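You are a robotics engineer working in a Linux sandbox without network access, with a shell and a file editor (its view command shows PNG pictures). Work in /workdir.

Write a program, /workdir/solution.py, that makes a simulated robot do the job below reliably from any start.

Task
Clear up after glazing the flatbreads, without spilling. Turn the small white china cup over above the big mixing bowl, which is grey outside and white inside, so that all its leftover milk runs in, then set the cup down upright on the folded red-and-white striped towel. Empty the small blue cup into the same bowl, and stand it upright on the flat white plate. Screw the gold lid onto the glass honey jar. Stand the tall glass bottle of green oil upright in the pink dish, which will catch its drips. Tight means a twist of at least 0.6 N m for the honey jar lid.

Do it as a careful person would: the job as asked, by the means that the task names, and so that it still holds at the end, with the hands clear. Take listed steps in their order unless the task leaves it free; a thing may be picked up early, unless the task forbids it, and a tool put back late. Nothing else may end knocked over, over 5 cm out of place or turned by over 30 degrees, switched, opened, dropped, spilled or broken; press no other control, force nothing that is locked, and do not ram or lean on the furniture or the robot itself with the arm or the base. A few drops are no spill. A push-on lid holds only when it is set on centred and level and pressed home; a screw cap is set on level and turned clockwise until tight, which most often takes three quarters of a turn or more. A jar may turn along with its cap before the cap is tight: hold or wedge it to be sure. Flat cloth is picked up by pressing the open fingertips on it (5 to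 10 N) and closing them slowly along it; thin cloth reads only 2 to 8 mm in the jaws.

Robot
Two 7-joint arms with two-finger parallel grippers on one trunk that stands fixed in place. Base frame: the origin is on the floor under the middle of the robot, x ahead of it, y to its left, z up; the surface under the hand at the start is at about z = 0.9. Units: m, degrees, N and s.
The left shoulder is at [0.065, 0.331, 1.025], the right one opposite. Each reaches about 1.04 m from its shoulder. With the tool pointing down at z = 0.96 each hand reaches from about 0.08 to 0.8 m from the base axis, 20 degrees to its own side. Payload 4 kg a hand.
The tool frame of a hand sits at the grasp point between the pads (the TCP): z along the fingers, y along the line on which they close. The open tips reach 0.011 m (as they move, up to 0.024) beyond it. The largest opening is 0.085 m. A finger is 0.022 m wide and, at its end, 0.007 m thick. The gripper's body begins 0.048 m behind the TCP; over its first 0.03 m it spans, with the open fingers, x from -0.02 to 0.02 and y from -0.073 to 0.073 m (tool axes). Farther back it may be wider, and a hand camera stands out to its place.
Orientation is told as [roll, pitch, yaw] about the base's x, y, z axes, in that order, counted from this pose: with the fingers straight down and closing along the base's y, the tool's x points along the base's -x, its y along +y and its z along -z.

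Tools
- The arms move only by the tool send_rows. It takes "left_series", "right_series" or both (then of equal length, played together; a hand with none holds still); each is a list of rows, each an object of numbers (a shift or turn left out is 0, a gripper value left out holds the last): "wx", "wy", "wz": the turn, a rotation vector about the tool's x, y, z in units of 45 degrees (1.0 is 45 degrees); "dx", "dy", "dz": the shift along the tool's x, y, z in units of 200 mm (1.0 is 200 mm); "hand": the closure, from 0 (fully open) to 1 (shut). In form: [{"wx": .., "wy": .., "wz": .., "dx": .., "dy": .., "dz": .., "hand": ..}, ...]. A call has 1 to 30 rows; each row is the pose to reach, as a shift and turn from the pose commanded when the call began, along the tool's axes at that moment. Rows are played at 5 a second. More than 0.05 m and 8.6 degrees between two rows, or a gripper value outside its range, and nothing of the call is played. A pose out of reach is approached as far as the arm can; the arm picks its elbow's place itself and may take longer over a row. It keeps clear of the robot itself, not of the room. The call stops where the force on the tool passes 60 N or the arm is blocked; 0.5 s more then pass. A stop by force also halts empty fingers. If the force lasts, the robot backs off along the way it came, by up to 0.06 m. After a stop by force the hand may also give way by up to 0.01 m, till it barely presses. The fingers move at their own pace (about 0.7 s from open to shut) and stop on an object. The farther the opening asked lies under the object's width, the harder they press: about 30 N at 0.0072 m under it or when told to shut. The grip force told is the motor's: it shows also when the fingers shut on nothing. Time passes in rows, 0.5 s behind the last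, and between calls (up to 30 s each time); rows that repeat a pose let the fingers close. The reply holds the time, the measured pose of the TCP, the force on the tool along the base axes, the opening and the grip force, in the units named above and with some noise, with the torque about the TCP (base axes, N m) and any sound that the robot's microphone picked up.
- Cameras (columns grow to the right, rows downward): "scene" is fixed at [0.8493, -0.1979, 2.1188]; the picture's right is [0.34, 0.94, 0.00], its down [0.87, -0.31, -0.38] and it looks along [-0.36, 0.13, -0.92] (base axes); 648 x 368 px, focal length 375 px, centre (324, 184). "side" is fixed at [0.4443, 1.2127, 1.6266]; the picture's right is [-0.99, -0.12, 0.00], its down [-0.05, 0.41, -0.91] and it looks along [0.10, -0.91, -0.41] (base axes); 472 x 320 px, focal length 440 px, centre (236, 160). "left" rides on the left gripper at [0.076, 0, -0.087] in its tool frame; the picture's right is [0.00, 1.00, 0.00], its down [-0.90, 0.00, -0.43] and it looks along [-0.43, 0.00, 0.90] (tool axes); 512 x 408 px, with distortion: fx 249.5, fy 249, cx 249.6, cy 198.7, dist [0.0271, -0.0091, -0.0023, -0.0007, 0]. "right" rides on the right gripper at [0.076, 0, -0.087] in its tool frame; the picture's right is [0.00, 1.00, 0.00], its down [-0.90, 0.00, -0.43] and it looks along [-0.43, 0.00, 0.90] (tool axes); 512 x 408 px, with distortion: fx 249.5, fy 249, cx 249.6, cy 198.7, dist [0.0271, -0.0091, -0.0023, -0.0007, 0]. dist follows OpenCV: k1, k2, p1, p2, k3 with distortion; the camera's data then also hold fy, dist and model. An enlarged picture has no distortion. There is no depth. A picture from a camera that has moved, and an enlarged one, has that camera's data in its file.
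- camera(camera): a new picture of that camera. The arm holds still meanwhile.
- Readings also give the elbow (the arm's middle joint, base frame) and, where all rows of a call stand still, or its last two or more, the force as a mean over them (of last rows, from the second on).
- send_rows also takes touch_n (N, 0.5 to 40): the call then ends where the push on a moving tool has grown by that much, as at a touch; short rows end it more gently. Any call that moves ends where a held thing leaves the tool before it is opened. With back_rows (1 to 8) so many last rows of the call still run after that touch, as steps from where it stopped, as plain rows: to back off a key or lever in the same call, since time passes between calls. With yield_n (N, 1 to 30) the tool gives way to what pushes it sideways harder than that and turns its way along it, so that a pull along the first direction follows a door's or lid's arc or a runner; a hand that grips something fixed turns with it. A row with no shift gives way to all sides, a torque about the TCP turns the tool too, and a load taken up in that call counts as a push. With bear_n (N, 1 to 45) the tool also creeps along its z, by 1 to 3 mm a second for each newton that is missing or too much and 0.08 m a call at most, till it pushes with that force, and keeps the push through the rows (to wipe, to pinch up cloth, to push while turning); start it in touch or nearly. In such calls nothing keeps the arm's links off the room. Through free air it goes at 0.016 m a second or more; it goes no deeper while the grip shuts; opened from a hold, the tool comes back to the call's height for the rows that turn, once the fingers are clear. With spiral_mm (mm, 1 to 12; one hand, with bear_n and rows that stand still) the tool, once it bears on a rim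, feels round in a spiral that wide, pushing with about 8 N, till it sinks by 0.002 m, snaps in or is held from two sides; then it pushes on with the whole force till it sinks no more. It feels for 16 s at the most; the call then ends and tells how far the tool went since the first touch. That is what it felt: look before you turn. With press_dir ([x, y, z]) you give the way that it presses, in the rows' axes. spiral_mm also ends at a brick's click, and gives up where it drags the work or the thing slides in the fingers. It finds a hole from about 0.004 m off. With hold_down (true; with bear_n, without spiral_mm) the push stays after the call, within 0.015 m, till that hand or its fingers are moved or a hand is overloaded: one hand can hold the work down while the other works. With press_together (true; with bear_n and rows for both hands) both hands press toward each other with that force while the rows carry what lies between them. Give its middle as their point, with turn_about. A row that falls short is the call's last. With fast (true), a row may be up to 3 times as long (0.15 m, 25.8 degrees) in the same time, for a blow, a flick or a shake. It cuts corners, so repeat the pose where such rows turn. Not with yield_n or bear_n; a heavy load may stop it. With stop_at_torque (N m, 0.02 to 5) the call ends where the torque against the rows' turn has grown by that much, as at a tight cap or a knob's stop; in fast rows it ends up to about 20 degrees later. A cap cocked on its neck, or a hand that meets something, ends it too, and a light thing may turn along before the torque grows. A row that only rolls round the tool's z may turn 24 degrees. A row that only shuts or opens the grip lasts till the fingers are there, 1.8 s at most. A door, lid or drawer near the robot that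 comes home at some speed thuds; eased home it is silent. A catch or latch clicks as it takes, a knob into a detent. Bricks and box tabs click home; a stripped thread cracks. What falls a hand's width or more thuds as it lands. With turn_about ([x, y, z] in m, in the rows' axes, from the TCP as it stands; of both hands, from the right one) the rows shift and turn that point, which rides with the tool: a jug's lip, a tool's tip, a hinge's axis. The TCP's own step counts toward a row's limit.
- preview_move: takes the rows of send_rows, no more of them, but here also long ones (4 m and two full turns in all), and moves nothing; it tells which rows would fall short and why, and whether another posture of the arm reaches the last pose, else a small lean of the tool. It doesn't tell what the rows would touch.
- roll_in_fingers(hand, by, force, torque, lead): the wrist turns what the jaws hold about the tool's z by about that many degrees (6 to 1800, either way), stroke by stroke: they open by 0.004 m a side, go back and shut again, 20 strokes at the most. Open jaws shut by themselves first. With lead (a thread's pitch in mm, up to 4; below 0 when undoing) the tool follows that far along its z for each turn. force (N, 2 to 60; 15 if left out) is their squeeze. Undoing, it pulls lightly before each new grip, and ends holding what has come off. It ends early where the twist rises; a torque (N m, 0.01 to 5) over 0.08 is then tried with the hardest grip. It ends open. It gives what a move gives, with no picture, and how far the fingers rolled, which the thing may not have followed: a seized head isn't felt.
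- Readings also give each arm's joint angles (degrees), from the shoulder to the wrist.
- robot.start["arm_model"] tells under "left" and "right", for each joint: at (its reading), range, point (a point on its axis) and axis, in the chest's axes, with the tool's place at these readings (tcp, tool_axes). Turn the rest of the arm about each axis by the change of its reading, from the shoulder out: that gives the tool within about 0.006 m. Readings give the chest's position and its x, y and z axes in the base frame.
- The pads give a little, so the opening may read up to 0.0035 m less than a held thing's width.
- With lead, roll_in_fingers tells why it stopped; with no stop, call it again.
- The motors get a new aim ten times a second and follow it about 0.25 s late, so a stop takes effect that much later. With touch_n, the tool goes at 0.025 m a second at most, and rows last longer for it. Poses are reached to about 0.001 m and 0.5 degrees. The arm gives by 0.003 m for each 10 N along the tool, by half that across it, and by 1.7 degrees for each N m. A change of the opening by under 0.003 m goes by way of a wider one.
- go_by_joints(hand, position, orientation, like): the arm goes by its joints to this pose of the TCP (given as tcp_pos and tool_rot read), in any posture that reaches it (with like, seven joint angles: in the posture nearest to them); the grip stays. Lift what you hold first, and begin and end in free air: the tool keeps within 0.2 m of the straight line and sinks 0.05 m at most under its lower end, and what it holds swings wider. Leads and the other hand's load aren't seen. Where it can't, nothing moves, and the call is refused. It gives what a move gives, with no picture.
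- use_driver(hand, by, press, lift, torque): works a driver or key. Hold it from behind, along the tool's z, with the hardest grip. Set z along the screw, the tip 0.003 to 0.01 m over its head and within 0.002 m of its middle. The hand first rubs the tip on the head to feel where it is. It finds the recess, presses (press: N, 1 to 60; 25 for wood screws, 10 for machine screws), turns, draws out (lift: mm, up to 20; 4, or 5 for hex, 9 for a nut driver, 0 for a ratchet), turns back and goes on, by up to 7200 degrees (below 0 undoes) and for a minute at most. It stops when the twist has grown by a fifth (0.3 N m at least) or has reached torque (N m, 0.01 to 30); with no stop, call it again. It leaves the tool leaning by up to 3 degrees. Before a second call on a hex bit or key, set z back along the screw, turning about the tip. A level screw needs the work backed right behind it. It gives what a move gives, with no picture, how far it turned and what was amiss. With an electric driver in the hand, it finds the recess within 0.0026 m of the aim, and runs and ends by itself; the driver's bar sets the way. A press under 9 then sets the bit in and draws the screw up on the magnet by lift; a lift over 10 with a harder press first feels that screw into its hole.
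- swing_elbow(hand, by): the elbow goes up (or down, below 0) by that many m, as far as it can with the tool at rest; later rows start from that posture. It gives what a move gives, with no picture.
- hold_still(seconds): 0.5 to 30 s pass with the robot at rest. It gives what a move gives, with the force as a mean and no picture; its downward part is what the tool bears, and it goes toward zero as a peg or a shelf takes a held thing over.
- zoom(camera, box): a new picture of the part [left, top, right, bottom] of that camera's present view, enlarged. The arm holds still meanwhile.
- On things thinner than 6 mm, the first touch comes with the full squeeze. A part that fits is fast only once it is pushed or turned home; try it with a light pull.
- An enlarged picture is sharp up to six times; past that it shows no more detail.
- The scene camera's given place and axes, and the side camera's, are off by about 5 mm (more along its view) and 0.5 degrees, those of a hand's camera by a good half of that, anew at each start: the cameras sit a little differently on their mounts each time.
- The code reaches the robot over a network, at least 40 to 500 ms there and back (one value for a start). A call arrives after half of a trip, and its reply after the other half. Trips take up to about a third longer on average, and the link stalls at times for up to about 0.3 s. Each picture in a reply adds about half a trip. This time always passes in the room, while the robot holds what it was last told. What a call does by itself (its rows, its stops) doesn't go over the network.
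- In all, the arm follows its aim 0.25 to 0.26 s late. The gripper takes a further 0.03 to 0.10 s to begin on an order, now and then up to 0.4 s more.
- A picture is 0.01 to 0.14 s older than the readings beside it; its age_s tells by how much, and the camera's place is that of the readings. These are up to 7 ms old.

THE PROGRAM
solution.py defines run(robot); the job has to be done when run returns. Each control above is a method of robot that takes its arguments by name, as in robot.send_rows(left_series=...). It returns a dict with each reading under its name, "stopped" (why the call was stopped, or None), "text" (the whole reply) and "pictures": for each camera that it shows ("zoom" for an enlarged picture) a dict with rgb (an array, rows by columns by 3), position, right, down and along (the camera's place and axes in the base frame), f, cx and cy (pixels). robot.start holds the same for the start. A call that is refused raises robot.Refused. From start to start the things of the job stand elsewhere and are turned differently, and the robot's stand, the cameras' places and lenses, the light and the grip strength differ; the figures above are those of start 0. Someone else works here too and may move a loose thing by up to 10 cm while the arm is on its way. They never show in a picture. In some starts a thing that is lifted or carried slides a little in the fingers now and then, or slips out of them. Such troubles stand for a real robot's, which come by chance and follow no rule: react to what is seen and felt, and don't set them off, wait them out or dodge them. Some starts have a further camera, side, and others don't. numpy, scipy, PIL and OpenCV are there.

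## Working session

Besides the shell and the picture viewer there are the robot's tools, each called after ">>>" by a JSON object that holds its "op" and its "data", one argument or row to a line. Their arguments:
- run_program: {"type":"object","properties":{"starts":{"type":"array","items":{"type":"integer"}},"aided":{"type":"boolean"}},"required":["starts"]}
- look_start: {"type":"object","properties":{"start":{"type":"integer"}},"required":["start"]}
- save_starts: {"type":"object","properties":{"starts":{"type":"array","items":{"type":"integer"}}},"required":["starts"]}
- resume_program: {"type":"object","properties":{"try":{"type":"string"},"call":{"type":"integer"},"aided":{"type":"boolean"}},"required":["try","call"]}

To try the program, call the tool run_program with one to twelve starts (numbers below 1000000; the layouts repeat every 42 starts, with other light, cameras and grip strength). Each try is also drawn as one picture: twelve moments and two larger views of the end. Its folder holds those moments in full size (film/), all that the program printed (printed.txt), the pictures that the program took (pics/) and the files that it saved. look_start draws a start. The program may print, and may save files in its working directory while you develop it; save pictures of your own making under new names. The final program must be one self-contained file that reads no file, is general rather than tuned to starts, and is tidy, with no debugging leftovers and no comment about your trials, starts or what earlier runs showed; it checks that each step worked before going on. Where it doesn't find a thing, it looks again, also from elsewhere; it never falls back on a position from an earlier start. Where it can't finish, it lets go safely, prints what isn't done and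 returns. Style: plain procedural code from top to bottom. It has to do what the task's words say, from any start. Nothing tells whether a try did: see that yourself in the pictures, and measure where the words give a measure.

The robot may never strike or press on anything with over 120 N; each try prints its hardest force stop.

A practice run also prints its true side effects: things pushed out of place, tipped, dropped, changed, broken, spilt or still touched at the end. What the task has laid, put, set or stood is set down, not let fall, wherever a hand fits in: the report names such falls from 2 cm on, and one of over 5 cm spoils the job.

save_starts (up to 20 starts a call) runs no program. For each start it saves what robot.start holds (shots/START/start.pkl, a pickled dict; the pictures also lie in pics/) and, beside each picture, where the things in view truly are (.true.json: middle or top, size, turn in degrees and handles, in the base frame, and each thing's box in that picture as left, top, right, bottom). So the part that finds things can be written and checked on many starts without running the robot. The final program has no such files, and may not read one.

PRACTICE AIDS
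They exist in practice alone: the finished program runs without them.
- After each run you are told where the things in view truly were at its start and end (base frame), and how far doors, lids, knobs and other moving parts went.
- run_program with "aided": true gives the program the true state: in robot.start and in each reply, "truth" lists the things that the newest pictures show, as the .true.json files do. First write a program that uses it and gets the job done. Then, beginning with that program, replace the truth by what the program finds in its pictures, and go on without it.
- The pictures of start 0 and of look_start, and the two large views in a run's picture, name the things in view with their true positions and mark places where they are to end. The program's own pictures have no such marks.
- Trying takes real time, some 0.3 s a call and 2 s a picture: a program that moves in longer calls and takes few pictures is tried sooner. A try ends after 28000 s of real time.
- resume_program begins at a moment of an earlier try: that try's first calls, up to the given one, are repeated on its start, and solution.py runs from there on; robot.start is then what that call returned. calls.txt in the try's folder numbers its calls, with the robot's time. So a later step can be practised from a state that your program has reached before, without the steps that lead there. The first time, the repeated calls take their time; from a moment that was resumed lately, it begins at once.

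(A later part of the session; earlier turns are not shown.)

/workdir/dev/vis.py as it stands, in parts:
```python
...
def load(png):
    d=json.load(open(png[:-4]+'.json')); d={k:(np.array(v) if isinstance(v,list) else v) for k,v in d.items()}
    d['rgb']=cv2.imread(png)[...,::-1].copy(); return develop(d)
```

```bash
cd /workdir; cat parts/50_job.py
```

```text
# ---------------------------------------------------------------- taking and setting down

TURNS = range(-90, 91, 18)
ALL_ROUND = range(-180, 180, 15)


def need(*names):
    """Find these things and the bottle, which the arms must keep away from."""
    find(*dict.fromkeys(names + ("bottle",)))
    for name in names:
        if name not in places:
            raise Trouble(f"cannot find the {name}")


def close_in(hand, name, stages, tolerance=0.015):
    """Look at a thing and go to the end of the first stage, until it stands where it is expected."""
    for _ in range(4):
        off = look_again(hand, name)
        if off < tolerance:
            return
        plan = stages()
        follow(hand, advance(hand, plan, f"to the {name}"), plan[0][1]["point"])
    raise Trouble(f"the {name} does not stay in place")


def grip(hand, name, grasp, narrowest, widest):
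    """Shut the fingers on a thing and check that they hold it."""
    width = set_fingers(hand, 0)
    if not narrowest < width < widest:
        set_fingers(hand, min(width + 0.025, FULL_OPENING))
        raise Trouble(f"the fingers missed the {name} (opening {width:.3f} m)")
    state["held"][hand] = name, dict(grasp, width=width, origin=way_now(hand, grasp["point"]))


def check_hold(hand):
    name, grasp = state["held"][hand]
    if abs(reading(hand, "gripper_width") - grasp["width"]) > 0.004:
        raise Trouble(f"the {name} has slipped")


def lower(hand, point, depth, force):
    """Go down gently by at most depth; True if something was touched."""
    return follow(hand, resolve(way_now(hand, point), to(z=way_now(hand, point)[2] - depth)), point,
                  stride=0.004, touch_n=force)


def release(hand, opening):
    state["held"].pop(hand, None)
    set_fingers(hand, opening)


def level_axes(lean):
    """The heading and the upward direction in the axes of an unrolled tool."""
    sine, cosine = np.sin(np.radians(lean)), np.cos(np.radians(lean))
    return np.array([cosine, 0, sine]), np.array([sine, 0, -cosine])


# ---------------------------------------------------------------- the cups

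CUP_HEIGHT, CUP_LEAN, PINCH_OPENING = 0.046, 55, 0.034
CUP_CARRY = TABLE + 0.21
SEAT = {"towel": 0.017, "plate": 0.006, "dish": 0.005}   # height at which things stand on these


def cup_grasp(side):
    """A pinch on the rim to one side of the cup; the work point is the middle of the rim."""
    ahead, up = level_axes(CUP_LEAN)
    rim = np.array([0, side * 0.039, 0]) + 0.0055 * ahead - 0.003 * up
    return make_grasp(PINCH_OPENING, rim, [*(rim - 0.02 * up), 0.047], 2.0)


def cup_stages(hand, cup, target, grasp):
    """Named stages from above the cup to above its place on the target."""
    side, empty = np.sign(grasp["point"][1]), dict(grasp, load=np.zeros((0, 4)), weight=0.0)
    shut, rim = dict(grasp, opening=0.01), places[cup][2] + CUP_HEIGHT
    free, over, seat = surroundings(hand, [cup]), surroundings(hand, [cup, target]), TABLE + SEAT[target] + CUP_HEIGHT
    start = over if cup in state["done"] else free
    stages = {"hover": ([[to(places[cup], rim + 0.06, back=0.04)]], empty, start),
              "pinch": ([[to(places[cup], rim + 0.03), to(z=rim)]], empty, start),
              "lift": ([[to(z=rim + 0.03), to(z=CUP_CARRY)]], shut, start)}
    if cup not in state["done"]:
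        stages.update({
            "near bowl": ([[to(places["bowl"], CUP_CARRY, turn, back=0.12)] for turn in TURNS], shut, free),
            "over bowl": ([[to(places["bowl"], turn=turn)] for turn in (-20, 0, 20)], shut, free),
            "pour": ([[to(z=TABLE + 0.195, turn=turn, lean=70, roll=80 * side), to(z=TABLE + 0.2, lean=76, roll=110 * side),
                       to(z=TABLE + 0.255, lean=95, roll=168 * side)] for turn in (-25, 0, 25)], shut, free),
            "turn up": ([[to(z=TABLE + 0.22, turn=turn, lean=72, roll=90 * side),
                          to(z=CUP_CARRY, lean=CUP_LEAN, roll=0)] for turn in (-25, 0, 25)], shut, free)})
    stages.update({
        "near target": ([[to(places[target], CUP_CARRY, turn, back=back)] for turn in TURNS for back in (0.1, 0.15)], shut, free),
        "over target": ([[to(places[target], turn=turn), to(z=seat + 0.02)] for turn in (-20, 0, 20)], shut, over),
        "set down": ([[to(z=seat), to(z=seat + 0.08, back=0.05)]], empty, over)})
    return stages


def onward(stages, first):
    names = list(stages)
    return [stages[name] for name in names[names.index(first):]]


def clear_cup(cup, target):
    need(cup, target, "bowl")
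    plans = []
    for hand in HANDS:
        for side in (1, -1):
            stages = cup_stages(hand, cup, target, cup_grasp(side))
            plans += search(hand, onward(stages, "pinch"), entry_ways(stages["hover"][0][0][0], ALL_ROUND, [CUP_LEAN]))
    plan = enter(plans, cup)
    hand, grasp = plan["hand"], cup_grasp(np.sign(plan["grasp"]["point"][1]))
    point = grasp["point"]

    def rest(first):
        return onward(cup_stages(hand, cup, target, grasp), first)

    def ways(stage):
        return advance(hand, rest(stage), f"with the {cup} ({stage})")

    close_in(hand, cup, lambda: rest("hover"))
    above, pinch = ways("pinch")
    follow(hand, above, point, stride=0.02, opening=PINCH_OPENING)
    if follow(hand, pinch, point, stride=0.005, touch_n=6):
        raise Trouble(f"the fingers came down on the {cup}")
    grip(hand, cup, grasp, 0.004, 0.016)
    follow(hand, ways("lift"), point, stride=0.03, eased=5)
    check_hold(hand)
    if cup not in state["done"]:
        follow(hand, ways("near bowl"), point, eased=8)
        close_in(hand, "bowl", lambda: rest("near bowl"), 0.04)
        follow(hand, ways("over bowl"), point, eased=6)
        check_hold(hand)
        follow(hand, ways("pour"), point, swing=6)
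        call("hold_still", seconds=2.5)
        check_hold(hand)
        state["poured"] = True
        follow(hand, ways("turn up"), point)
        state["done"].add(cup)
    follow(hand, ways("near target"), point, eased=8)
    close_in(hand, target, lambda: rest("near target"), 0.04)
    follow(hand, ways("over target"), point, stride=0.03, eased=5)
    check_hold(hand)
    if not lower(hand, point, 0.045, 3):
        raise Trouble(f"the {cup} found no footing")
    places[cup] = np.append(way_now(hand, point)[:2], TABLE + SEAT[target])
    release(hand, PINCH_OPENING)
    follow(hand, [resolve(way_now(hand, point), step) for step in
                  (to(z=places[cup][2] + 0.085), to(z=places[cup][2] + 0.14, back=0.07))], point, stride=0.02)
    set_fingers(hand, FULL_OPENING)
    look_again(hand, cup)
    look_by_hand(hand, target)
    if level_distance(places[cup], places[target]) > 0.03:
        raise Trouble(f"the {cup} is not well on the {target}")


# ---------------------------------------------------------------- the lid

CAMERA_AHEAD, SIGHT_HEIGHT = 0.076, 0.083   # a hand's camera looks straight down on a thing from here
LID_GRIP, LID_OPENING = TABLE + 0.021, 0.08
JAR_TOP = TABLE + 0.096
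LID_SEATED = JAR_TOP + 0.0135               # height of the TCP when the lid has sunk onto the thread
JAR_GRIP, JAR_LEAN = TABLE + 0.048, 80
TIGHT = 1.0


def centre_of(hand, name):
    """The middle of the lid or jar, finely, from an enlarged picture taken straight above it."""
    foot = places[name]
    picture = enlarge(hand, photograph(hand), foot + SHAPES[name][0][1] * UP, 0.05, 0)
    if picture is None:
        raise Trouble(f"lost sight of the {name}")
    place, score = fine_spot(name, picture, foot)
    if score < GOOD_SCORE:
        raise Trouble(f"the {name} does not show clearly")
    return place


def lid_stages(hand):
    lid, jar, around = places["lid"], places["jar"], surroundings(hand, ["lid", "jar"])
    empty, full = make_grasp(LID_OPENING), make_grasp(0.06, load=[0, 0, 0.014, 0.03])
    beside = surroundings(hand, ["lid"])
    sight = TABLE + 0.014 + SIGHT_HEIGHT
    return {
        "sight": ([[to(lid, sight, back=CAMERA_AHEAD)]], empty, beside),
        "second sight": ([[to(lid, turn=turn, back=CAMERA_AHEAD)] for turn in (-150, -110, 110, 150)], empty, beside),
        "take": ([[to(lid, LID_GRIP + 0.05, turn), to(z=LID_GRIP)] for turn in range(-60, 61, 30)], empty, beside),
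        "lift": ([[to(z=JAR_TOP + 0.06)]], full, beside),
        "sight jar": ([[to(jar, JAR_TOP + SIGHT_HEIGHT, turn, back=CAMERA_AHEAD)] for turn in range(-60, 181, 20)], full, around),
        "over jar": ([[to(jar, JAR_TOP + 0.045), to(z=JAR_TOP + 0.028)]], full, around),
        "screw": ([[to(z=LID_SEATED), to(turn=-160)]], full, around)}


def set_lid_on():
    """Take the lid and set it centred on the jar's neck; gives the hand that holds it."""
    plans = []
    for hand in HANDS:
        stages = lid_stages(hand)
        plans += search(hand, onward(stages, "second sight"), entry_ways(stages["sight"][0][0][0], ALL_ROUND, [0]))
    hand = enter(plans, "lid")["hand"]

    def rest(first):
        return onward(lid_stages(hand), first)

    def ways(stage):
        return advance(hand, rest(stage), f"with the lid ({stage})")

    # Two sights from different sides tell the lid's true middle and the camera's own error.
    close_in(hand, "lid", lambda: rest("sight"), 0.008)
    first, first_turn = complex(*centre_of(hand, "lid")[:2]), np.exp(1j * np.radians(way_now(hand)[3]))
    follow(hand, ways("second sight"), opening=LID_OPENING)
    second, second_turn = complex(*centre_of(hand, "lid")[:2]), np.exp(1j * np.radians(way_now(hand)[3]))
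    error = (first - second) / (first_turn - second_turn)
    if abs(error) > 0.012:
        raise Trouble("the lid moved while it was measured")
    middle = second - error * second_turn
    places["lid"] = np.array([middle.real, middle.imag, TABLE])
    above, down = ways("take")
    follow(hand, above, stride=0.03)
    if follow(hand, down, stride=0.005, touch_n=6):
        raise Trouble("the fingers came down on the lid")
    call("hold_still", seconds=0.5)
    grip(hand, "lid", make_grasp(0.06, load=[0, 0, 0.014, 0.03]), 0.055, 0.063)
    tcp, tool = measured_pose(hand)
    off_middle = (places["lid"] - tcp)[:2] @ tool[:2, 0]
    follow(hand, ways("lift"), stride=0.03, eased=5)
    follow(hand, ways("sight jar"), eased=6)
    for _ in range(3):
        check_hold(hand)
        close_in(hand, "jar", lambda: rest("sight jar"), 0.008)
        azimuth = way_now(hand)[3]
        middle = complex(*centre_of(hand, "jar")[:2]) - error * np.exp(1j * np.radians(azimuth))
        places["jar"] = np.array([middle.real, middle.imag, TABLE])
        above, low = ways("over jar")
        aim = places["jar"] - off_middle * heading(azimuth)
        follow(hand, [above, resolve(low, to(aim))], stride=0.02, eased=4)
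        call("hold_still", seconds=0.5)
        shift(hand, (aim - reading(hand, "tcp_pos")) * [1, 1, 0])
        lower(hand, np.zeros(3), 0.022, 5)
        if way_now(hand)[2] > LID_SEATED + 0.003:
            follow(hand, resolve(way_now(hand), to(turn=-40)), bear_n=8)
        if way_now(hand)[2] < LID_SEATED + 0.003:
            return hand
        shift(hand, 0.04 * UP, stride=0.01)
        follow(hand, ways("sight jar"), eased=6)
    raise Trouble("the lid does not sink onto the jar's neck")


def screw(hand, degrees, torque, swing):
    """Turn the lid clockwise, pressing lightly, with a new grip when the wrist runs out.

    True if the twist rose to the torque before so many degrees were turned.
    """
    while degrees > 1:
        _, tool, _, axes = forward(hand, joints_now(hand)[None])
        sense = np.sign(axes[0, 6] @ tool[0, :, 2])
        room = np.degrees(state["arms"][hand]["range"][6, 1] - sense * joints_now(hand)[6]) - 12
        if room < min(degrees, 40):
            set_fingers(hand, LID_OPENING)
            follow(hand, resolve(way_now(hand), to(turn=180)))
            grip(hand, "jar", make_grasp(0.06), 0.055, 0.063)
            continue
        stroke = min(degrees, room, 28 * swing)
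        if follow(hand, resolve(way_now(hand), to(turn=-stroke)), swing=swing, bear_n=12, stop_at_torque=torque):
            return True
        check_hold(hand)
        degrees -= stroke
    return False


def holding_plans(helper, jar):
    """Plans for the other hand to take the jar from the side."""
    around = surroundings(helper, ["jar", "lid"], partner=True)
    stages = [([[to(jar, JAR_GRIP + 0.012, back=0.07), to(jar, JAR_GRIP, back=0.006)]], make_grasp(), around)]
    return search(helper, stages, entry_ways(to(jar, JAR_GRIP + 0.055, back=0.1), range(-180, 180, 8), [JAR_LEAN]))


def carry_plans(hand, goal):
    """Plans to carry the jar by its lid, just clear of the table."""
    height = way_now(hand)[2]
    grasp = make_grasp(0.06, load=[[0, 0, 0.045, 0.04], [0, 0, 0.085, 0.04]], weight=5.0)
    options = [[to(z=height + 0.015), to(goal, turn=turn)] for turn in (0, -25, 25)]
    return search(hand, [(options, grasp, surroundings(hand, ["jar", "lid"]))])


def carry_jar(hand, ways):
    follow(hand, ways, stride=0.03, eased=6)
    check_hold(hand)
    lower(hand, np.zeros(3), 0.03, 4)
    places["jar"] = np.append(way_now(hand)[:2], TABLE)


def hold_jar(hand):
    """Have the other hand take the jar, which is first brought within its reach if need be."""
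    helper, jar = other_hand(hand), places["jar"]
    toward = azimuth_of(shoulder_of(helper) - jar)
    spots = [jar + distance * heading(toward + turn) for distance in np.arange(0.05, 0.46, 0.05) for turn in (0, -20, -40, 20, 40)]
    for goal in [jar] + [spot for spot in spots if spot[0] > min(jar[0], 0.3) and level_distance(spot, shoulder_of(helper)) < 0.92]:
        carries = carry_plans(hand, goal)
        if carries and min([plan["cost"] for plan in holding_plans(helper, goal)], default=np.inf) < 70:
            if goal is not jar:
                carry_jar(hand, carries[0]["legs"][0])
            plan = enter(holding_plans(helper, places["jar"]), "jar", partner=True)
            set_fingers(helper, FULL_OPENING)
            if follow(helper, plan["legs"][0], stride=0.005, touch_n=8):
                raise Trouble("the fingers bumped the jar")
            grip(helper, "jar", make_grasp(), 0.062, 0.074)
            return [plan["legs"][0][0], plan["entry"]]
    raise Trouble("the other hand cannot get at the jar")


def take_closed_jar():
    """Take hold of the lid that already sits on the jar; gives the hand."""
    def stages(hand):
        around, jar = surroundings(hand, ["jar", "lid"]), places["jar"]
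        return [([[to(jar, JAR_TOP + SIGHT_HEIGHT, back=CAMERA_AHEAD)]], make_grasp(), around),
                ([[to(jar, JAR_TOP + 0.045), to(z=LID_SEATED - 0.002)]], make_grasp(), around),
                ([[to(turn=-90)]], make_grasp(), around)]

    hand = enter([plan for hand in HANDS for plan in
                  search(hand, stages(hand)[1:], entry_ways(stages(hand)[0][0][0][0], ALL_ROUND, [0]))], "jar")["hand"]
    close_in(hand, "jar", lambda: stages(hand))
    above, down = advance(hand, stages(hand)[1:], "to the jar")
    follow(hand, above, stride=0.03, opening=FULL_OPENING)
    if follow(hand, down, stride=0.005, touch_n=6):
        raise Trouble("the fingers came down on the lid")
    grip(hand, "jar", make_grasp(0.06), 0.055, 0.063)
    return hand


def close_jar():
    if "lid" in state["done"]:
        need("jar")
        hand = take_closed_jar()
    else:
        need("lid", "jar")
        hand = set_lid_on()
        state["done"].add("lid")
        state["held"][hand] = "jar", state["held"][hand][1]
        places.pop("lid")
        screw(hand, 270, 0.3, 8)
    home = places["jar"] = np.append(way_now(hand)[:2], TABLE)
    helper, way_out = other_hand(hand), hold_jar(hand)
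    tight = screw(hand, 400, TIGHT, 4) and screw(hand, 30, TIGHT, 2)
    seated = way_now(hand)[2] < LID_SEATED
    release(helper, FULL_OPENING)
    follow(helper, way_out, stride=0.02)
    park(helper, partner=True)
    if not (tight and seated):
        raise Trouble("the lid does not come tight")
    if level_distance(home, places["jar"]) > 0.02:
        for plan in carry_plans(hand, home)[:1]:
            carry_jar(hand, plan["legs"][0])
    release(hand, FULL_OPENING)
    shift(hand, 0.08 * UP, stride=0.02)


# ---------------------------------------------------------------- the bottle

NECK = TABLE + 0.338
BOTTLE_LIFT = 0.057
DISH_HEIGHT, DISH_RIM, PUSH_OPENING = 0.041, 0.071, 0.06
LOADED_REACH = 0.835   # the arm cannot bear the full bottle much farther from its shoulder


def bottle_grasp(lean):
    _, up = level_axes(lean)
    load = [[*(-drop * up), radius] for drop, radius in ((0.08, 0.036), (0.15, 0.047), (0.22, 0.047), (0.29, 0.047))]
    return make_grasp(0.03, load=load, weight=16.3)


def bottle_stages(hand, lean, dish):
    bottle, full = places["bottle"], bottle_grasp(lean)
    free, over = surroundings(hand, ["bottle"]), surroundings(hand, ["bottle", "dish"])
    return {
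        "sight": ([[to(bottle, NECK + 0.07, back=0.13)]], make_grasp(), surroundings(hand)),
        "take": ([[to(bottle, NECK, back=0.07), to(bottle, back=0.004)]], make_grasp(), free),
        "lift": ([[to(z=NECK + BOTTLE_LIFT)]], full, over),
        "carry": ([[to(dish, turn=turn)] for turn in range(-105, 106, 15)], full, over),
        "set down": ([[to(z=NECK + SEAT["dish"])]], full, over),
        "leave": ([[to(back=0.1)]], make_grasp(), over)}


def bottle_plans(dish):
    plans = []
    for hand in HANDS:
        if level_distance(dish, shoulder_of(hand)) < LOADED_REACH + 0.02:
            for lean in (70, 90):
                stages = bottle_stages(hand, lean, dish)
                plans += search(hand, onward(stages, "take"), entry_ways(stages["sight"][0][0][0], range(-120, 121, 10), [lean]))
    return plans


def dish_can_slide(start, goal):
    path = np.linspace(start, goal, 12)[1:]
    gaps = [np.linalg.norm((path - place)[:, :2], axis=1) - SHAPES[name][0][0]
            for name, place in places.items() if name != "dish"]
    return np.min(gaps + [clutter_distance(path[:, 0], path[:, 1])]) > SHAPES["dish"][0][0] + 0.008


def draw_stages(hand, grasp, goal):
    rim, around = TABLE + DISH_HEIGHT, surroundings(hand, ["dish"])
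    return [([[to(places["dish"], rim + 0.06, back=0.04)]], grasp, around),
            ([[to(places["dish"], rim + 0.03), to(z=rim - 0.002)]], grasp, around),
            ([[to(goal), to(z=rim + 0.06)]], grasp, around)]


def draw_plans(goal):
    plans = []
    for hand in HANDS:
        for side in (1, -1):
            stages = draw_stages(hand, make_grasp(PINCH_OPENING, [0, side * DISH_RIM, 0]), goal)
            plans += search(hand, stages[1:], entry_ways(stages[0][0][0][0], range(-90, 91, 10), (50, 60, 70)))
    return plans


def push_stages(hand, start, goal):
    """Push the dish, with the bottle in it, between the open fingertips."""
    grasp, around = make_grasp(PUSH_OPENING), surroundings(hand, ["dish", "bottle"])
    return [([[to(start, TABLE + 0.09, back=0.125)]], grasp, around),
            ([[to(start, TABLE + 0.027, back=0.1)]], grasp, around),
            ([[to(goal, back=0.08), to(goal, TABLE + 0.09, back=0.14)]], grasp, around)]


def push_plans(start, goal):
    azimuths = azimuth_of(goal - start) + np.array([0, -8, 8, -16, 16])
    return [plan for hand in HANDS for stages in [push_stages(hand, start, goal)]
            for plan in search(hand, stages[1:], entry_ways(stages[0][0][0][0], azimuths, (45, 55, 65)))]


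def draw_dish_near():
    """Slide the empty dish, by its rim, to where an arm can bear the bottle."""
    dish, goals = places["dish"], []
    for hand in HANDS:
        azimuth = azimuth_of(dish - shoulder_of(hand))
        goals += [(shoulder_of(hand) + reach * heading(azimuth + turn)) * [1, 1, 0] + TABLE * UP
                  for reach in (LOADED_REACH - 0.01, LOADED_REACH - 0.035) for turn in np.arange(-8, 8.1, 2)]
    goals = sorted((goal for goal in goals if dish_can_slide(dish, goal)), key=lambda goal: level_distance(goal, dish))
    choices = []
    for goal in goals[:10]:
        plans = draw_plans(goal)
        pushes = push_plans(goal, dish) if level_distance(goal, dish) > 0.03 else [{"cost": 0}]
        if plans and pushes and bottle_plans(goal):
            choices.append((sum(min(plan["cost"] for plan in part) for part in (plans, pushes)), goal, plans))
            if choices[-1][0] < 60:
                break
    if not choices:
        raise Trouble("the dish is too far for the bottle, and there is no room to draw it near")
    _, goal, plans = min(choices, key=lambda choice: choice[0])
    plan = enter(plans, "dish")
    hand, grasp = plan["hand"], plan["grasp"]
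    close_in(hand, "dish", lambda: draw_stages(hand, grasp, goal))
    if level_distance(dish, places["dish"]) > 0.02:
        raise Trouble("the dish has been moved")
    state.setdefault("dish home", places["dish"])
    above, pinch = advance(hand, draw_stages(hand, grasp, goal)[1:], "to the dish")
    follow(hand, above, grasp["point"], stride=0.02, opening=PINCH_OPENING)
    if follow(hand, pinch, grasp["point"], stride=0.005, touch_n=6):
        raise Trouble("the fingers came down on the dish")
    grip(hand, "dish", grasp, 0.004, 0.016)
    follow(hand, resolve(pinch, to(goal)), grasp["point"], stride=0.02, eased=8)
    places["dish"] = goal
    release(hand, PINCH_OPENING)
    shift(hand, 0.06 * UP, stride=0.02)
    set_fingers(hand, FULL_OPENING)
    park(hand)


def hanging_offset(hand):
    """How far the held bottle's weight hangs beside the TCP."""
    offsets = []
    for _ in range(3):
        call("hold_still", seconds=0.5)
        offsets.append(np.cross(UP, reading(hand, "ft_torque")) / -16.3)
    return -np.mean(offsets, axis=0)


def stand_bottle():
    need("bottle", "dish")
    plans = bottle_plans(places["dish"])
    if not plans:
        draw_dish_near()
        need("bottle", "dish")
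        plans = bottle_plans(places["dish"])
    plan = enter(plans, "bottle")
    hand, lean = plan["hand"], plan["entry"][4]

    def rest(first):
        return onward(bottle_stages(hand, lean, places["dish"]), first)

    def ways(stage):
        return advance(hand, rest(stage), f"with the bottle ({stage})")

    set_fingers(hand, FULL_OPENING)
    close_in(hand, "bottle", lambda: rest("sight"), 0.02)
    before, neck = ways("take")
    follow(hand, before, stride=0.025)
    if follow(hand, neck, stride=0.005, touch_n=4):
        raise Trouble("the fingers bumped the bottle")
    grip(hand, "bottle", bottle_grasp(lean), 0.025, 0.035)
    follow(hand, ways("lift"), eased=12)
    if reading(hand, "contact_force")[2] > -10:
        raise Trouble("the bottle did not come up")
    look_from_above("dish")
    follow(hand, ways("carry"), eased=30)
    check_hold(hand)
    for _ in range(3):
        look_from_above("dish")
        aim = places["dish"] - np.clip(1.2 * hanging_offset(hand), -0.015, 0.015)
        follow(hand, resolve(way_now(hand), to(aim)), eased=10)
        if lower(hand, np.zeros(3), BOTTLE_LIFT + 0.015, 13) and way_now(hand)[2] < NECK + 0.02:
            break
        follow(hand, resolve(way_now(hand), to(z=NECK + BOTTLE_LIFT)), eased=10)
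    else:
        raise Trouble("the bottle does not go into the dish")
    places["bottle"] = np.append(way_now(hand)[:2], TABLE + SEAT["dish"])
    release(hand, FULL_OPENING)
    follow(hand, resolve(way_now(hand), to(back=0.1)), stride=0.02)
    park(hand)
    need("bottle", "dish")
    if level_distance(places["bottle"], places["dish"]) > 0.035:
        raise Trouble("the bottle is not in the dish")


def return_dish():
    """Push the dish back to its place, if it had to be drawn near."""
    home = state.get("dish home")
    if home is None or level_distance(home, places["dish"]) < 0.03:
        return
    need("dish")
    hand = enter(push_plans(places["dish"], home), "dish")["hand"]
    set_fingers(hand, PUSH_OPENING)
    look_by_hand(hand, "dish", 0.03)
    follow(hand, advance(hand, push_stages(hand, places["dish"], home)[1:], "to the dish"), stride=0.005, touch_n=6)
    there, away = advance(hand, push_stages(hand, places["dish"], home)[2:], "behind the dish")
    if follow(hand, there, stride=0.005, touch_n=25):
        raise Trouble("the dish does not slide")
    follow(hand, away, stride=0.02)
    places["bottle"] = places["bottle"] + home - places["dish"]
    places["dish"] = home
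    park(hand)
    need("dish")
    if level_distance(home, places["dish"]) > 0.03:
        raise Trouble("the dish is not back in its place")


# ---------------------------------------------------------------- the job

def put_back(hand):
    """Set down what a hand still holds, where it was taken if it can get there, and clear off."""
    name, grasp = state["held"][hand]
    point, origin = grasp["point"], grasp["origin"]
    if reading(hand, "gripper_width") > grasp["width"] - 0.004 and name not in ("jar", "dish"):
        way = way_now(hand, point)
        options = [[to(z=max(way[2], origin[2] + 0.05), lean=origin[4], roll=0), to(origin, turn=turn), to(z=origin[2] + 0.02)]
                   for turn in TURNS]
        for plan in search(hand, [(options, grasp, surroundings(hand, [name]))])[:1]:
            follow(hand, plan["legs"][0], point, stride=0.03, eased=10)
        lower(hand, point, way_now(hand, point)[2] - origin[2] + 0.02, 3 + 0.6 * grasp["weight"])
        places[name] = np.append(way_now(hand, point)[:2], TABLE)
    release(hand, PINCH_OPENING if name in CUPS + ("dish",) else FULL_OPENING)


def clear_off():
    """Let go of everything safely and take both arms away."""
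    for hand in sorted(HANDS, key=lambda hand: -way_now(hand)[4]):
        try:
            if hand in state["held"]:
                put_back(hand)
            if np.abs(joints_now(hand) - park_posture(hand)).max() > 0.4:
                level = way_now(hand)[4] > 65
                if way_now(hand)[2] < TABLE + 0.14 or level:
                    follow(hand, resolve(way_now(hand), to(z=way_now(hand)[2] + (0.02 if level else 0.07), back=0.09 * level)),
                           stride=0.02)
                set_fingers(hand, FULL_OPENING)
                park(hand, partner=True)
        except Trouble as trouble:
            print(f"While clearing off: {trouble}.")


def run(robot):
    begin(robot)
    draw_back()
    survey()
    steps = [("empty the white cup into the bowl and stand it on the towel", clear_cup, ("white cup", "towel")),
             ("empty the blue cup into the bowl and stand it on the plate", clear_cup, ("blue cup", "plate")),
             ("screw the lid onto the honey jar", close_jar, ()),
             ("stand the oil bottle in the dish", stand_bottle, ()),
             ("have the dish in its place", return_dish, ())]
    undone = []
    for words, step, things in steps:
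        for _ in range(4):
            try:
                step(*things)
                break
            except Trouble as trouble:
                print(f"Trying to {words}: {trouble}.")
            finally:
                clear_off()
        else:
            undone.append(words)
    print("Not done: " + "; ".join(undone) + "." if undone else "All done.")
```

```bash
cd /workdir; for f in dev/dbg.py dev/fake.py dev/vis.py dev/t_v1.py dev/t_fine.py dev/t_ref.py dev/grid.py; do echo "#### $f"; cat $f; done; ls runs; cat shots/0/pics/000_scene.true.json | head -60
```

```text
#### dev/dbg.py
import time, pickle, json
T0=time.time(); LOG=[]
_call=call
def call(control,**a):
    r=_call(control,**a)
    if 'time' in r: LOG.append((control,a,{k:v for k,v in r.items() if k not in('pictures','text')}))
    return r
def show(h,tag=''):
    o=state['now']
    print(tag,h,'t',o['time'],'p',o[h+'_tcp_pos'],'r',o[h+'_tool_rot'],'F',o[h+'_contact_force'],'T',o[h+'_ft_torque'],'w',o[h+'_gripper_width'],'gf',o[h+'_grip_force'],'q',o[h+'_joint angles'],{k:v for k,v in o.items() if k not in state['robot'].start and 'joints allow' not in k and 'mean' not in k})
NAMES={'stoneware mixing bowl':'bowl','folded tea towel':'towel','side plate':'plate','deep dish':'dish','honey jar':'jar','honey jar lid':'lid','olive oil bottle':'bottle'}
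def true_things(o):
    out={}; cups=[t for t in o['truth'] if t['name']=='ramekin']
    for t in o['truth']:
        if t['name'] in NAMES: out[NAMES[t['name']]]=t
    if len(cups)==2: out['white cup'],out['blue cup']=cups
    return out
def load_truth(o):
    for k,t in true_things(o).items(): places[k]=np.array([*t['centre'][:2],max(TABLE,t['foot_top_z'][0])])
def seen(*names):
    o=call('camera',camera='scene'); T=true_things(o)
    for n in names:
        if n in T: t=T[n]; print('   true',n,t['centre'],t['yaw'],t['tilt'],t['foot_top_z'],'wall',round(time.time()-T0))
    return T
def still(h,s=1.0,tag='still'):
    call('hold_still',seconds=s); show(h,tag)
def zoom_on(cam,c,rad):
    p=state['robot'].start['pictures'][cam] if cam in('scene','side') else call('camera',camera=cam)['pictures'][cam]
    d=np.asarray(c)-p['position']; z=d@p['along']; u=np.array([p['cx']+p['f']*(d@p['right'])/z,p['cy']+p['f']*(d@p['down'])/z]); r=rad*p['f']/z
    h,w=p['rgb'].shape[:2]
    try: return call('zoom',camera=cam,box=[int(b) for b in (max(0,u[0]-r),max(0,u[1]-r),min(w,u[0]+r),min(h,u[1]+r))])
    except Exception as e: print('zoom refused',e)
#### dev/fake.py
import sys,glob,pickle,json,time
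exec(open(sys.argv[1]).read())
class Fake:
    class Refused(Exception): pass
    def __init__(s,n):
        s.start=pickle.load(open(f'/workdir/shots/{n}/start.pkl','rb')); s.start['truth']=json.load(open(f'/workdir/shots/{n}/pics/000_scene.true.json'))['things']
        s.q={h:np.radians(s.start[h+'_joint angles']) for h in('left','right')}; s.t=0
    def rd(s):
        o=dict(s.start); o['time']=round(s.t,1)
        for h in s.q:
            p,R,_,_=forward(h,s.q[h][None]); o[h+'_tcp_pos']=p[0].round(4).tolist(); o[h+'_tool_rot']=Rotation.from_matrix(R[0]@TOOL_DOWN).as_euler('xyz',degrees=True).round(1).tolist(); o[h+'_joint angles']=np.degrees(s.q[h]).round(1).tolist()
        return o
    def send_rows(s,**k):
        for h in s.q:
            if h+'_series' in k:
                p0,R0_,_,_=forward(h,s.q[h][None]); s.t+=0.5+0.2*len(k[h+'_series'])
                for r in k[h+'_series']:
                    p=p0[0]+R0_[0]@[0.2*r.get(a,0) for a in('dx','dy','dz')]; R=R0_[0]@Rotation.from_rotvec([45*r.get(a,0) for a in('wx','wy','wz')],degrees=True).as_matrix()
                    q,e=inverse(h,s.q[h][None],p[None],R[None],8); s.q[h]=q[0]; rg=state['arms'][h]['range']
                    if e[0]>0.002 or (q<rg[:,0]-0.02).any() or (q>rg[:,1]+0.02).any(): print('!!short',h,e,np.degrees(q).round())
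        return s.rd()
    def go_by_joints(s,hand,position,orientation,like):
        s.t+=0.7+np.abs(np.degrees(s.q[hand])-like).max()/50; s.q[hand]=np.radians(like); return s.rd()
    def camera(s,**k): return {'pictures':s.start['pictures'],'truth':s.start['truth']}
    def hold_still(s,**k): return s.rd()
    swing_elbow=roll_in_fingers=hold_still
    def zoom(s,**k): return {}
if __name__=='__main__':
    np.set_printoptions(precision=3,suppress=True,linewidth=200)
    t=time.time(); run(Fake(int(sys.argv[2]))); print('cpu',time.time()-t)
#### dev/vis.py
import sys,glob,json,pickle,time,os
for f in sorted(glob.glob('/workdir/parts/[0-4]*.py')): exec(open(f).read())
np.set_printoptions(precision=3,suppress=True,linewidth=220)
NAMES={'stoneware mixing bowl':'bowl','folded tea towel':'towel','side plate':'plate','deep dish':'dish','honey jar':'jar','honey jar lid':'lid','olive oil bottle':'bottle'}
def truth(s):
    out={}
    for f in glob.glob(f'/workdir/shots/{s}/pics/000_*.true.json'):
        T=json.load(open(f))['things']
        for t in T:
            if t['name'] in NAMES: out[NAMES[t['name']]]=np.array([*t['centre'][:2],TABLE])
        c=[t for t in T if t['name']=='ramekin']
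        if len(c)==2: out['white cup'],out['blue cup']=[np.array([*t['centre'][:2],TABLE]) for t in c]
    return out
def load(png):
    d=json.load(open(png[:-4]+'.json')); d={k:(np.array(v) if isinstance(v,list) else v) for k,v in d.items()}
    d['rgb']=cv2.imread(png)[...,::-1].copy(); return develop(d)
#### dev/t_v1.py
exec(open('dev/vis.py').read())
runs=sorted(glob.glob('runs/01[12]_start*'))
for run in runs:
    s=int(run.split('start')[1]); f=sorted(glob.glob(run+'/pics/*scene.png'))[1]; T=truth(s); p=load(f); out=[]; t0=time.time()
    for n in ['bowl','dish','plate','towel','bottle','jar','lid','white cup','blue cup']:
        pl,sc=spot(n,p,T[n],0.04)
        tk=[(T[n],0.05)]+([(T[c],0.05) for c in('white cup','blue cup')] if 'cup' in n else [])
        p2,s2=spot(n,p,np.array([0.62,-0.12,TABLE]),0.8,tk)
        near=min(T,key=lambda k:np.linalg.norm(T[k]-p2)); near=near[:3] if np.linalg.norm(T[near]-p2)<0.12 else 'in' if 0.2<p2[0]<1.1 else 'out'
        out.append('%s %3d %3d %.2f/%.2f%-3s'%(n[:3],*((pl-T[n])[:2]*1000),sc,s2,near))
    print('%2d f%d'%(s,p['f']),'|'.join(out),'%.1f'%(time.time()-t0))
#### dev/t_fine.py
exec(open('dev/vis.py').read())
for s in (2,44,21):
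    T=truth(s); zs=sorted(glob.glob(f'runs/011_start{s}/pics/*zoom.png'))
    for n,f in zip(('lid','jar'),zs):
        p=load(f); h=0.012 if n=='lid' else 0.094
        # radial profile about the best centre
        best=[]
        for r in np.arange(0.018,0.036,0.0003):
            sc=circle_evidence(*top_view(p,T[n]+h*UP,150,0.0003),r/0.0003); sc[np.abs(offsets(147))*0.0003>0.008]=-1
            best.append((r,sc.max(),*(peak(sc)*0.3)))
        best=np.array(best); k=[i for i in range(1,len(best)-1) if best[i,1]>=best[i-1,1] and best[i,1]>=best[i+1,1] and best[i,1]>0.6]
        print(s,n,'cam-true',((p['position']-T[n])*1000).round(1),' '.join('[r%.1f s%.2f %.1f %.1f]'%(best[i,0]*1000,*best[i,1:]) for i in k))
#### dev/t_ref.py
import sys; QUIET=1; __name__='m'
exec(open('dev/t_load2.py').read())
np.set_printoptions(precision=3,suppress=True,linewidth=200)
def setup(s):
    st=pickle.load(open(f'shots/{s}/start.pkl','rb'))
    class R: start=st
    begin(R); state['now']=dict(st)
    for h in HANDS: state['now'][h+'_joint angles']=np.degrees(park_posture(h)).tolist()
    for k,v in truth(s).items(): places[k]=np.array([v[0],v[1],TABLE])
if len(sys.argv)==1 and not globals().get('Q2'):
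  for s,a,b in ((11,[-62.4,-14.9,1.4,71.9,0.7,105.1,-0.9],None),(8,[-8.3,19,-0.1,43.3,15.7,59.9,-31.6],np.degrees([0.356,1.241,0.074,0.346,0.641,0.699,-0.853]))):
    setup(s); a=np.radians(a)
    b=(a+np.array([1.279,-0.93,1.431,2.008,2.264,-0.574,-1.287]))/2 if b is None else np.radians(b)
    path=np.linspace(a,b,9); fr=forward('left',path); c,r=balls(fr,bare_grasp()); bt=places['bottle']
    gap=np.hypot(np.maximum(np.linalg.norm(c[...,:2]-bt[:2],axis=2)-0.016,0),np.maximum(c[...,2]-1.292,0))-r
    for k in range(9): print(fr[0][k],'elbow',fr[2][k,3],'wrist',fr[2][k,5],'gap %.3f'%gap[k].min(),risk('left',path[k:k+1],bare_grasp(),surroundings('left')))
#### dev/grid.py
import sys,cv2,numpy as np,os
out=sys.argv[1]; ncol=int(sys.argv[2]); H=int(sys.argv[3]); fs=sys.argv[4:]
ims=[]
for f in fs:
    im=cv2.imread(f); s=H/im.shape[0]
    im=cv2.resize(im,None,fx=s,fy=s,interpolation=cv2.INTER_AREA if s<1 else cv2.INTER_CUBIC)
    cv2.putText(im,os.path.basename(f)[:-4],(3,14),0,0.45,(0,255,255),1)
    ims.append(im)
h=max(i.shape[0] for i in ims); w=max(i.shape[1] for i in ims)
M=np.zeros((h*((len(ims)+ncol-1)//ncol),w*ncol,3),np.uint8)
for k,i in enumerate(ims): M[(k//ncol)*h:(k//ncol)*h+i.shape[0],(k%ncol)*w:(k%ncol)*w+i.shape[1]]=i
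cv2.imwrite(out,M)
004_start1
005_start1
006_start1
007_start1
008_start1
009_start1
010_start1
010_start15
010_start2
011_start1
011_start11
011_start15
011_start2
011_start21
011_start26
011_start44
011_start57
012_start10
012_start11
012_start17
012_start27
012_start35
012_start39
012_start59
012_start8
{"time_s": 0.0, "things": [{"name": "ramekin", "centre": [0.29, 0.182, 0.923], "size": [0.09, 0.088, 0.046], "yaw": 41.0, "tilt": 0, "foot_top_z": [0.9, 0.946], "box": [359, 129, 385, 156]}, {"name": "stoneware mixing bowl", "centre": [0.689, -0.322, 0.962], "size": [0.26, 0.256, 0.125], "yaw": -94.0, "tilt": 0, "foot_top_z": [0.9, 1.025], "box": [219, 250, 311, 346]}, {"name": "folded tea towel", "centre": [0.423, -0.208, 0.908], "size": [0.158, 0.164, 0.017], "yaw": -131.0, "tilt": 0, "foot_top_z": [0.899, 0.917], "box": [250, 184, 310, 241]}, {"name": "ramekin", "centre": [0.488, 0.114, 0.923], "size": [0.09, 0.088, 0.046], "yaw": 132.0, "tilt": 0, "foot_top_z": [0.9, 0.946], "box": [362, 182, 390, 211]}, {"name": "side plate", "centre": [0.827, 0.042, 0.91], "size": [0.2, 0.197, 0.02], "yaw": -161.0, "tilt": 0, "foot_top_z": [0.9, 0.92], "box": [364, 269, 429, 337]}, {"name": "honey jar", "centre": [0.42, -0.545, 0.948], "size": [0.07, 0.07, 0.096], "yaw": -129.0, "tilt": 0, "foot_top_z": [0.9, 0.996], "box": [163, 229, 193, 254]}, {"name": "olive oil bottle", "centre": [0.48, 0.353, 1.096], "size": [0.092, 0.09, 0.392], "yaw": 34.0, "tilt": 0, "foot_top_z": [0.9, 1.292], "box": [423, 114, 479, 187]}, {"name": "deep dish", "centre": [0.747, 0.284, 0.92], "size": [0.148, 0.144, 0.041], "yaw": -88.0, "tilt": 0, "foot_top_z": [0.9, 0.941], "box": [432, 227, 480, 273]}, {"name": "red dough scraper", "centre": [0.308, 0.316, 0.903], "size": [0.154, 0.098, 0.006], "yaw":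 -177.0, "tilt": 0, "foot_top_z": [0.9, 0.906], "box": [389, 118, 427, 157]}, {"name": "honey jar lid", "centre": [0.241, -0.25, 0.907], "size": [0.06, 0.059, 0.014], "yaw": 180.0, "tilt": 0, "foot_top_z": [0.9, 0.914], "box": [245, 162, 262, 178]}]}
```

View /workdir/start0/pics/000_scene.png

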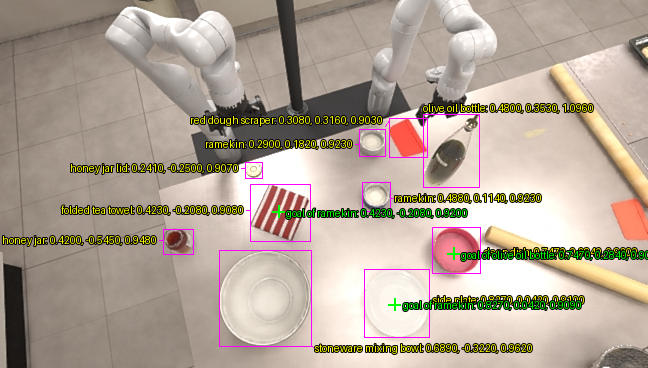

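```bash
cd /workdir; ls runs/011_start2/pics runs/012_start10/pics | head -80; cat runs/011_start2/calls.txt | head -30; python3 - <<'E'
import pickle
s=pickle.load(open('shots/0/start.pkl','rb'))
print(s.keys()); print({k:(v.shape if hasattr(v,'shape') else v) for k,v in s['pictures']['left'].items()})
E
```

```text
runs/011_start2/pics:
000_left.json
000_left.png
000_right.json
000_right.png
000_scene.json
000_scene.png
000_side.json
000_side.png
005_scene.json
005_scene.png
009_right.json
009_right.png
010_zoom.json
010_zoom.png
016_right.json
016_right.png
017_zoom.json
017_zoom.png
020_scene.json
020_scene.png
021_right.json
021_right.png
025_scene.json
025_scene.png
026_left.json
026_left.png
027_zoom.json
027_zoom.png
029_scene.json
029_scene.png
031_scene.json
031_scene.png
033_scene.json
033_scene.png
035_scene.json
035_scene.png
037_scene.json
037_scene.png
040_scene.json
040_scene.png
041_left.json
041_left.png

runs/012_start10/pics:
000_left.json
000_left.png
000_right.json
000_right.png
000_scene.json
000_scene.png
000_side.json
000_side.png
005_scene.json
005_scene.png
017_scene.json
017_scene.png
1 8.2 s go_by_joints
2 16.5 s go_by_joints
3 16.7 s camera
4 21.3 s go_by_joints
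5 22.3 s send_rows
6 22.3 s camera
7 22.4 s zoom
8 24.2 s send_rows
9 25.3 s hold_still
10 27.0 s send_rows
11 30.7 s send_rows
12 30.8 s camera
13 30.9 s zoom
14 33.2 s send_rows
15 34.8 s hold_still
16 34.9 s camera
17 35.0 s camera
18 35.8 s send_rows
19 36.8 s hold_still
20 38.2 s send_rows
21 38.3 s camera
22 38.4 s camera
23 38.5 s zoom
24 40.7 s send_rows
25 40.7 s camera
26 42.9 s send_rows
27 43.0 s camera
28 45.1 s send_rows
29 45.2 s camera
30 47.4 s send_rows
dict_keys(['stopped', 'text', 'time', 'left_tcp_pos', 'left_tool_rot', 'left_contact_force', 'left_ft_torque', 'left_gripper_width', 'left_grip_force', 'left_joint angles', 'left_elbow', 'right_tcp_pos', 'right_tool_rot', 'right_contact_force', 'right_ft_torque', 'right_gripper_width', 'right_grip_force', 'right_joint angles', 'right_elbow', 'chest position', 'chest axes', 'pictures', 'arm_model'])
{'position': (3,), 'right': (3,), 'down': (3,), 'along': (3,), 'f': 249.5, 'cx': 249.6, 'cy': 198.7, 'fy': 249.0, 'dist': (5,), 'model': 'radial', 'age_s': 0.051, 'rgb': (408, 512, 3)}
```

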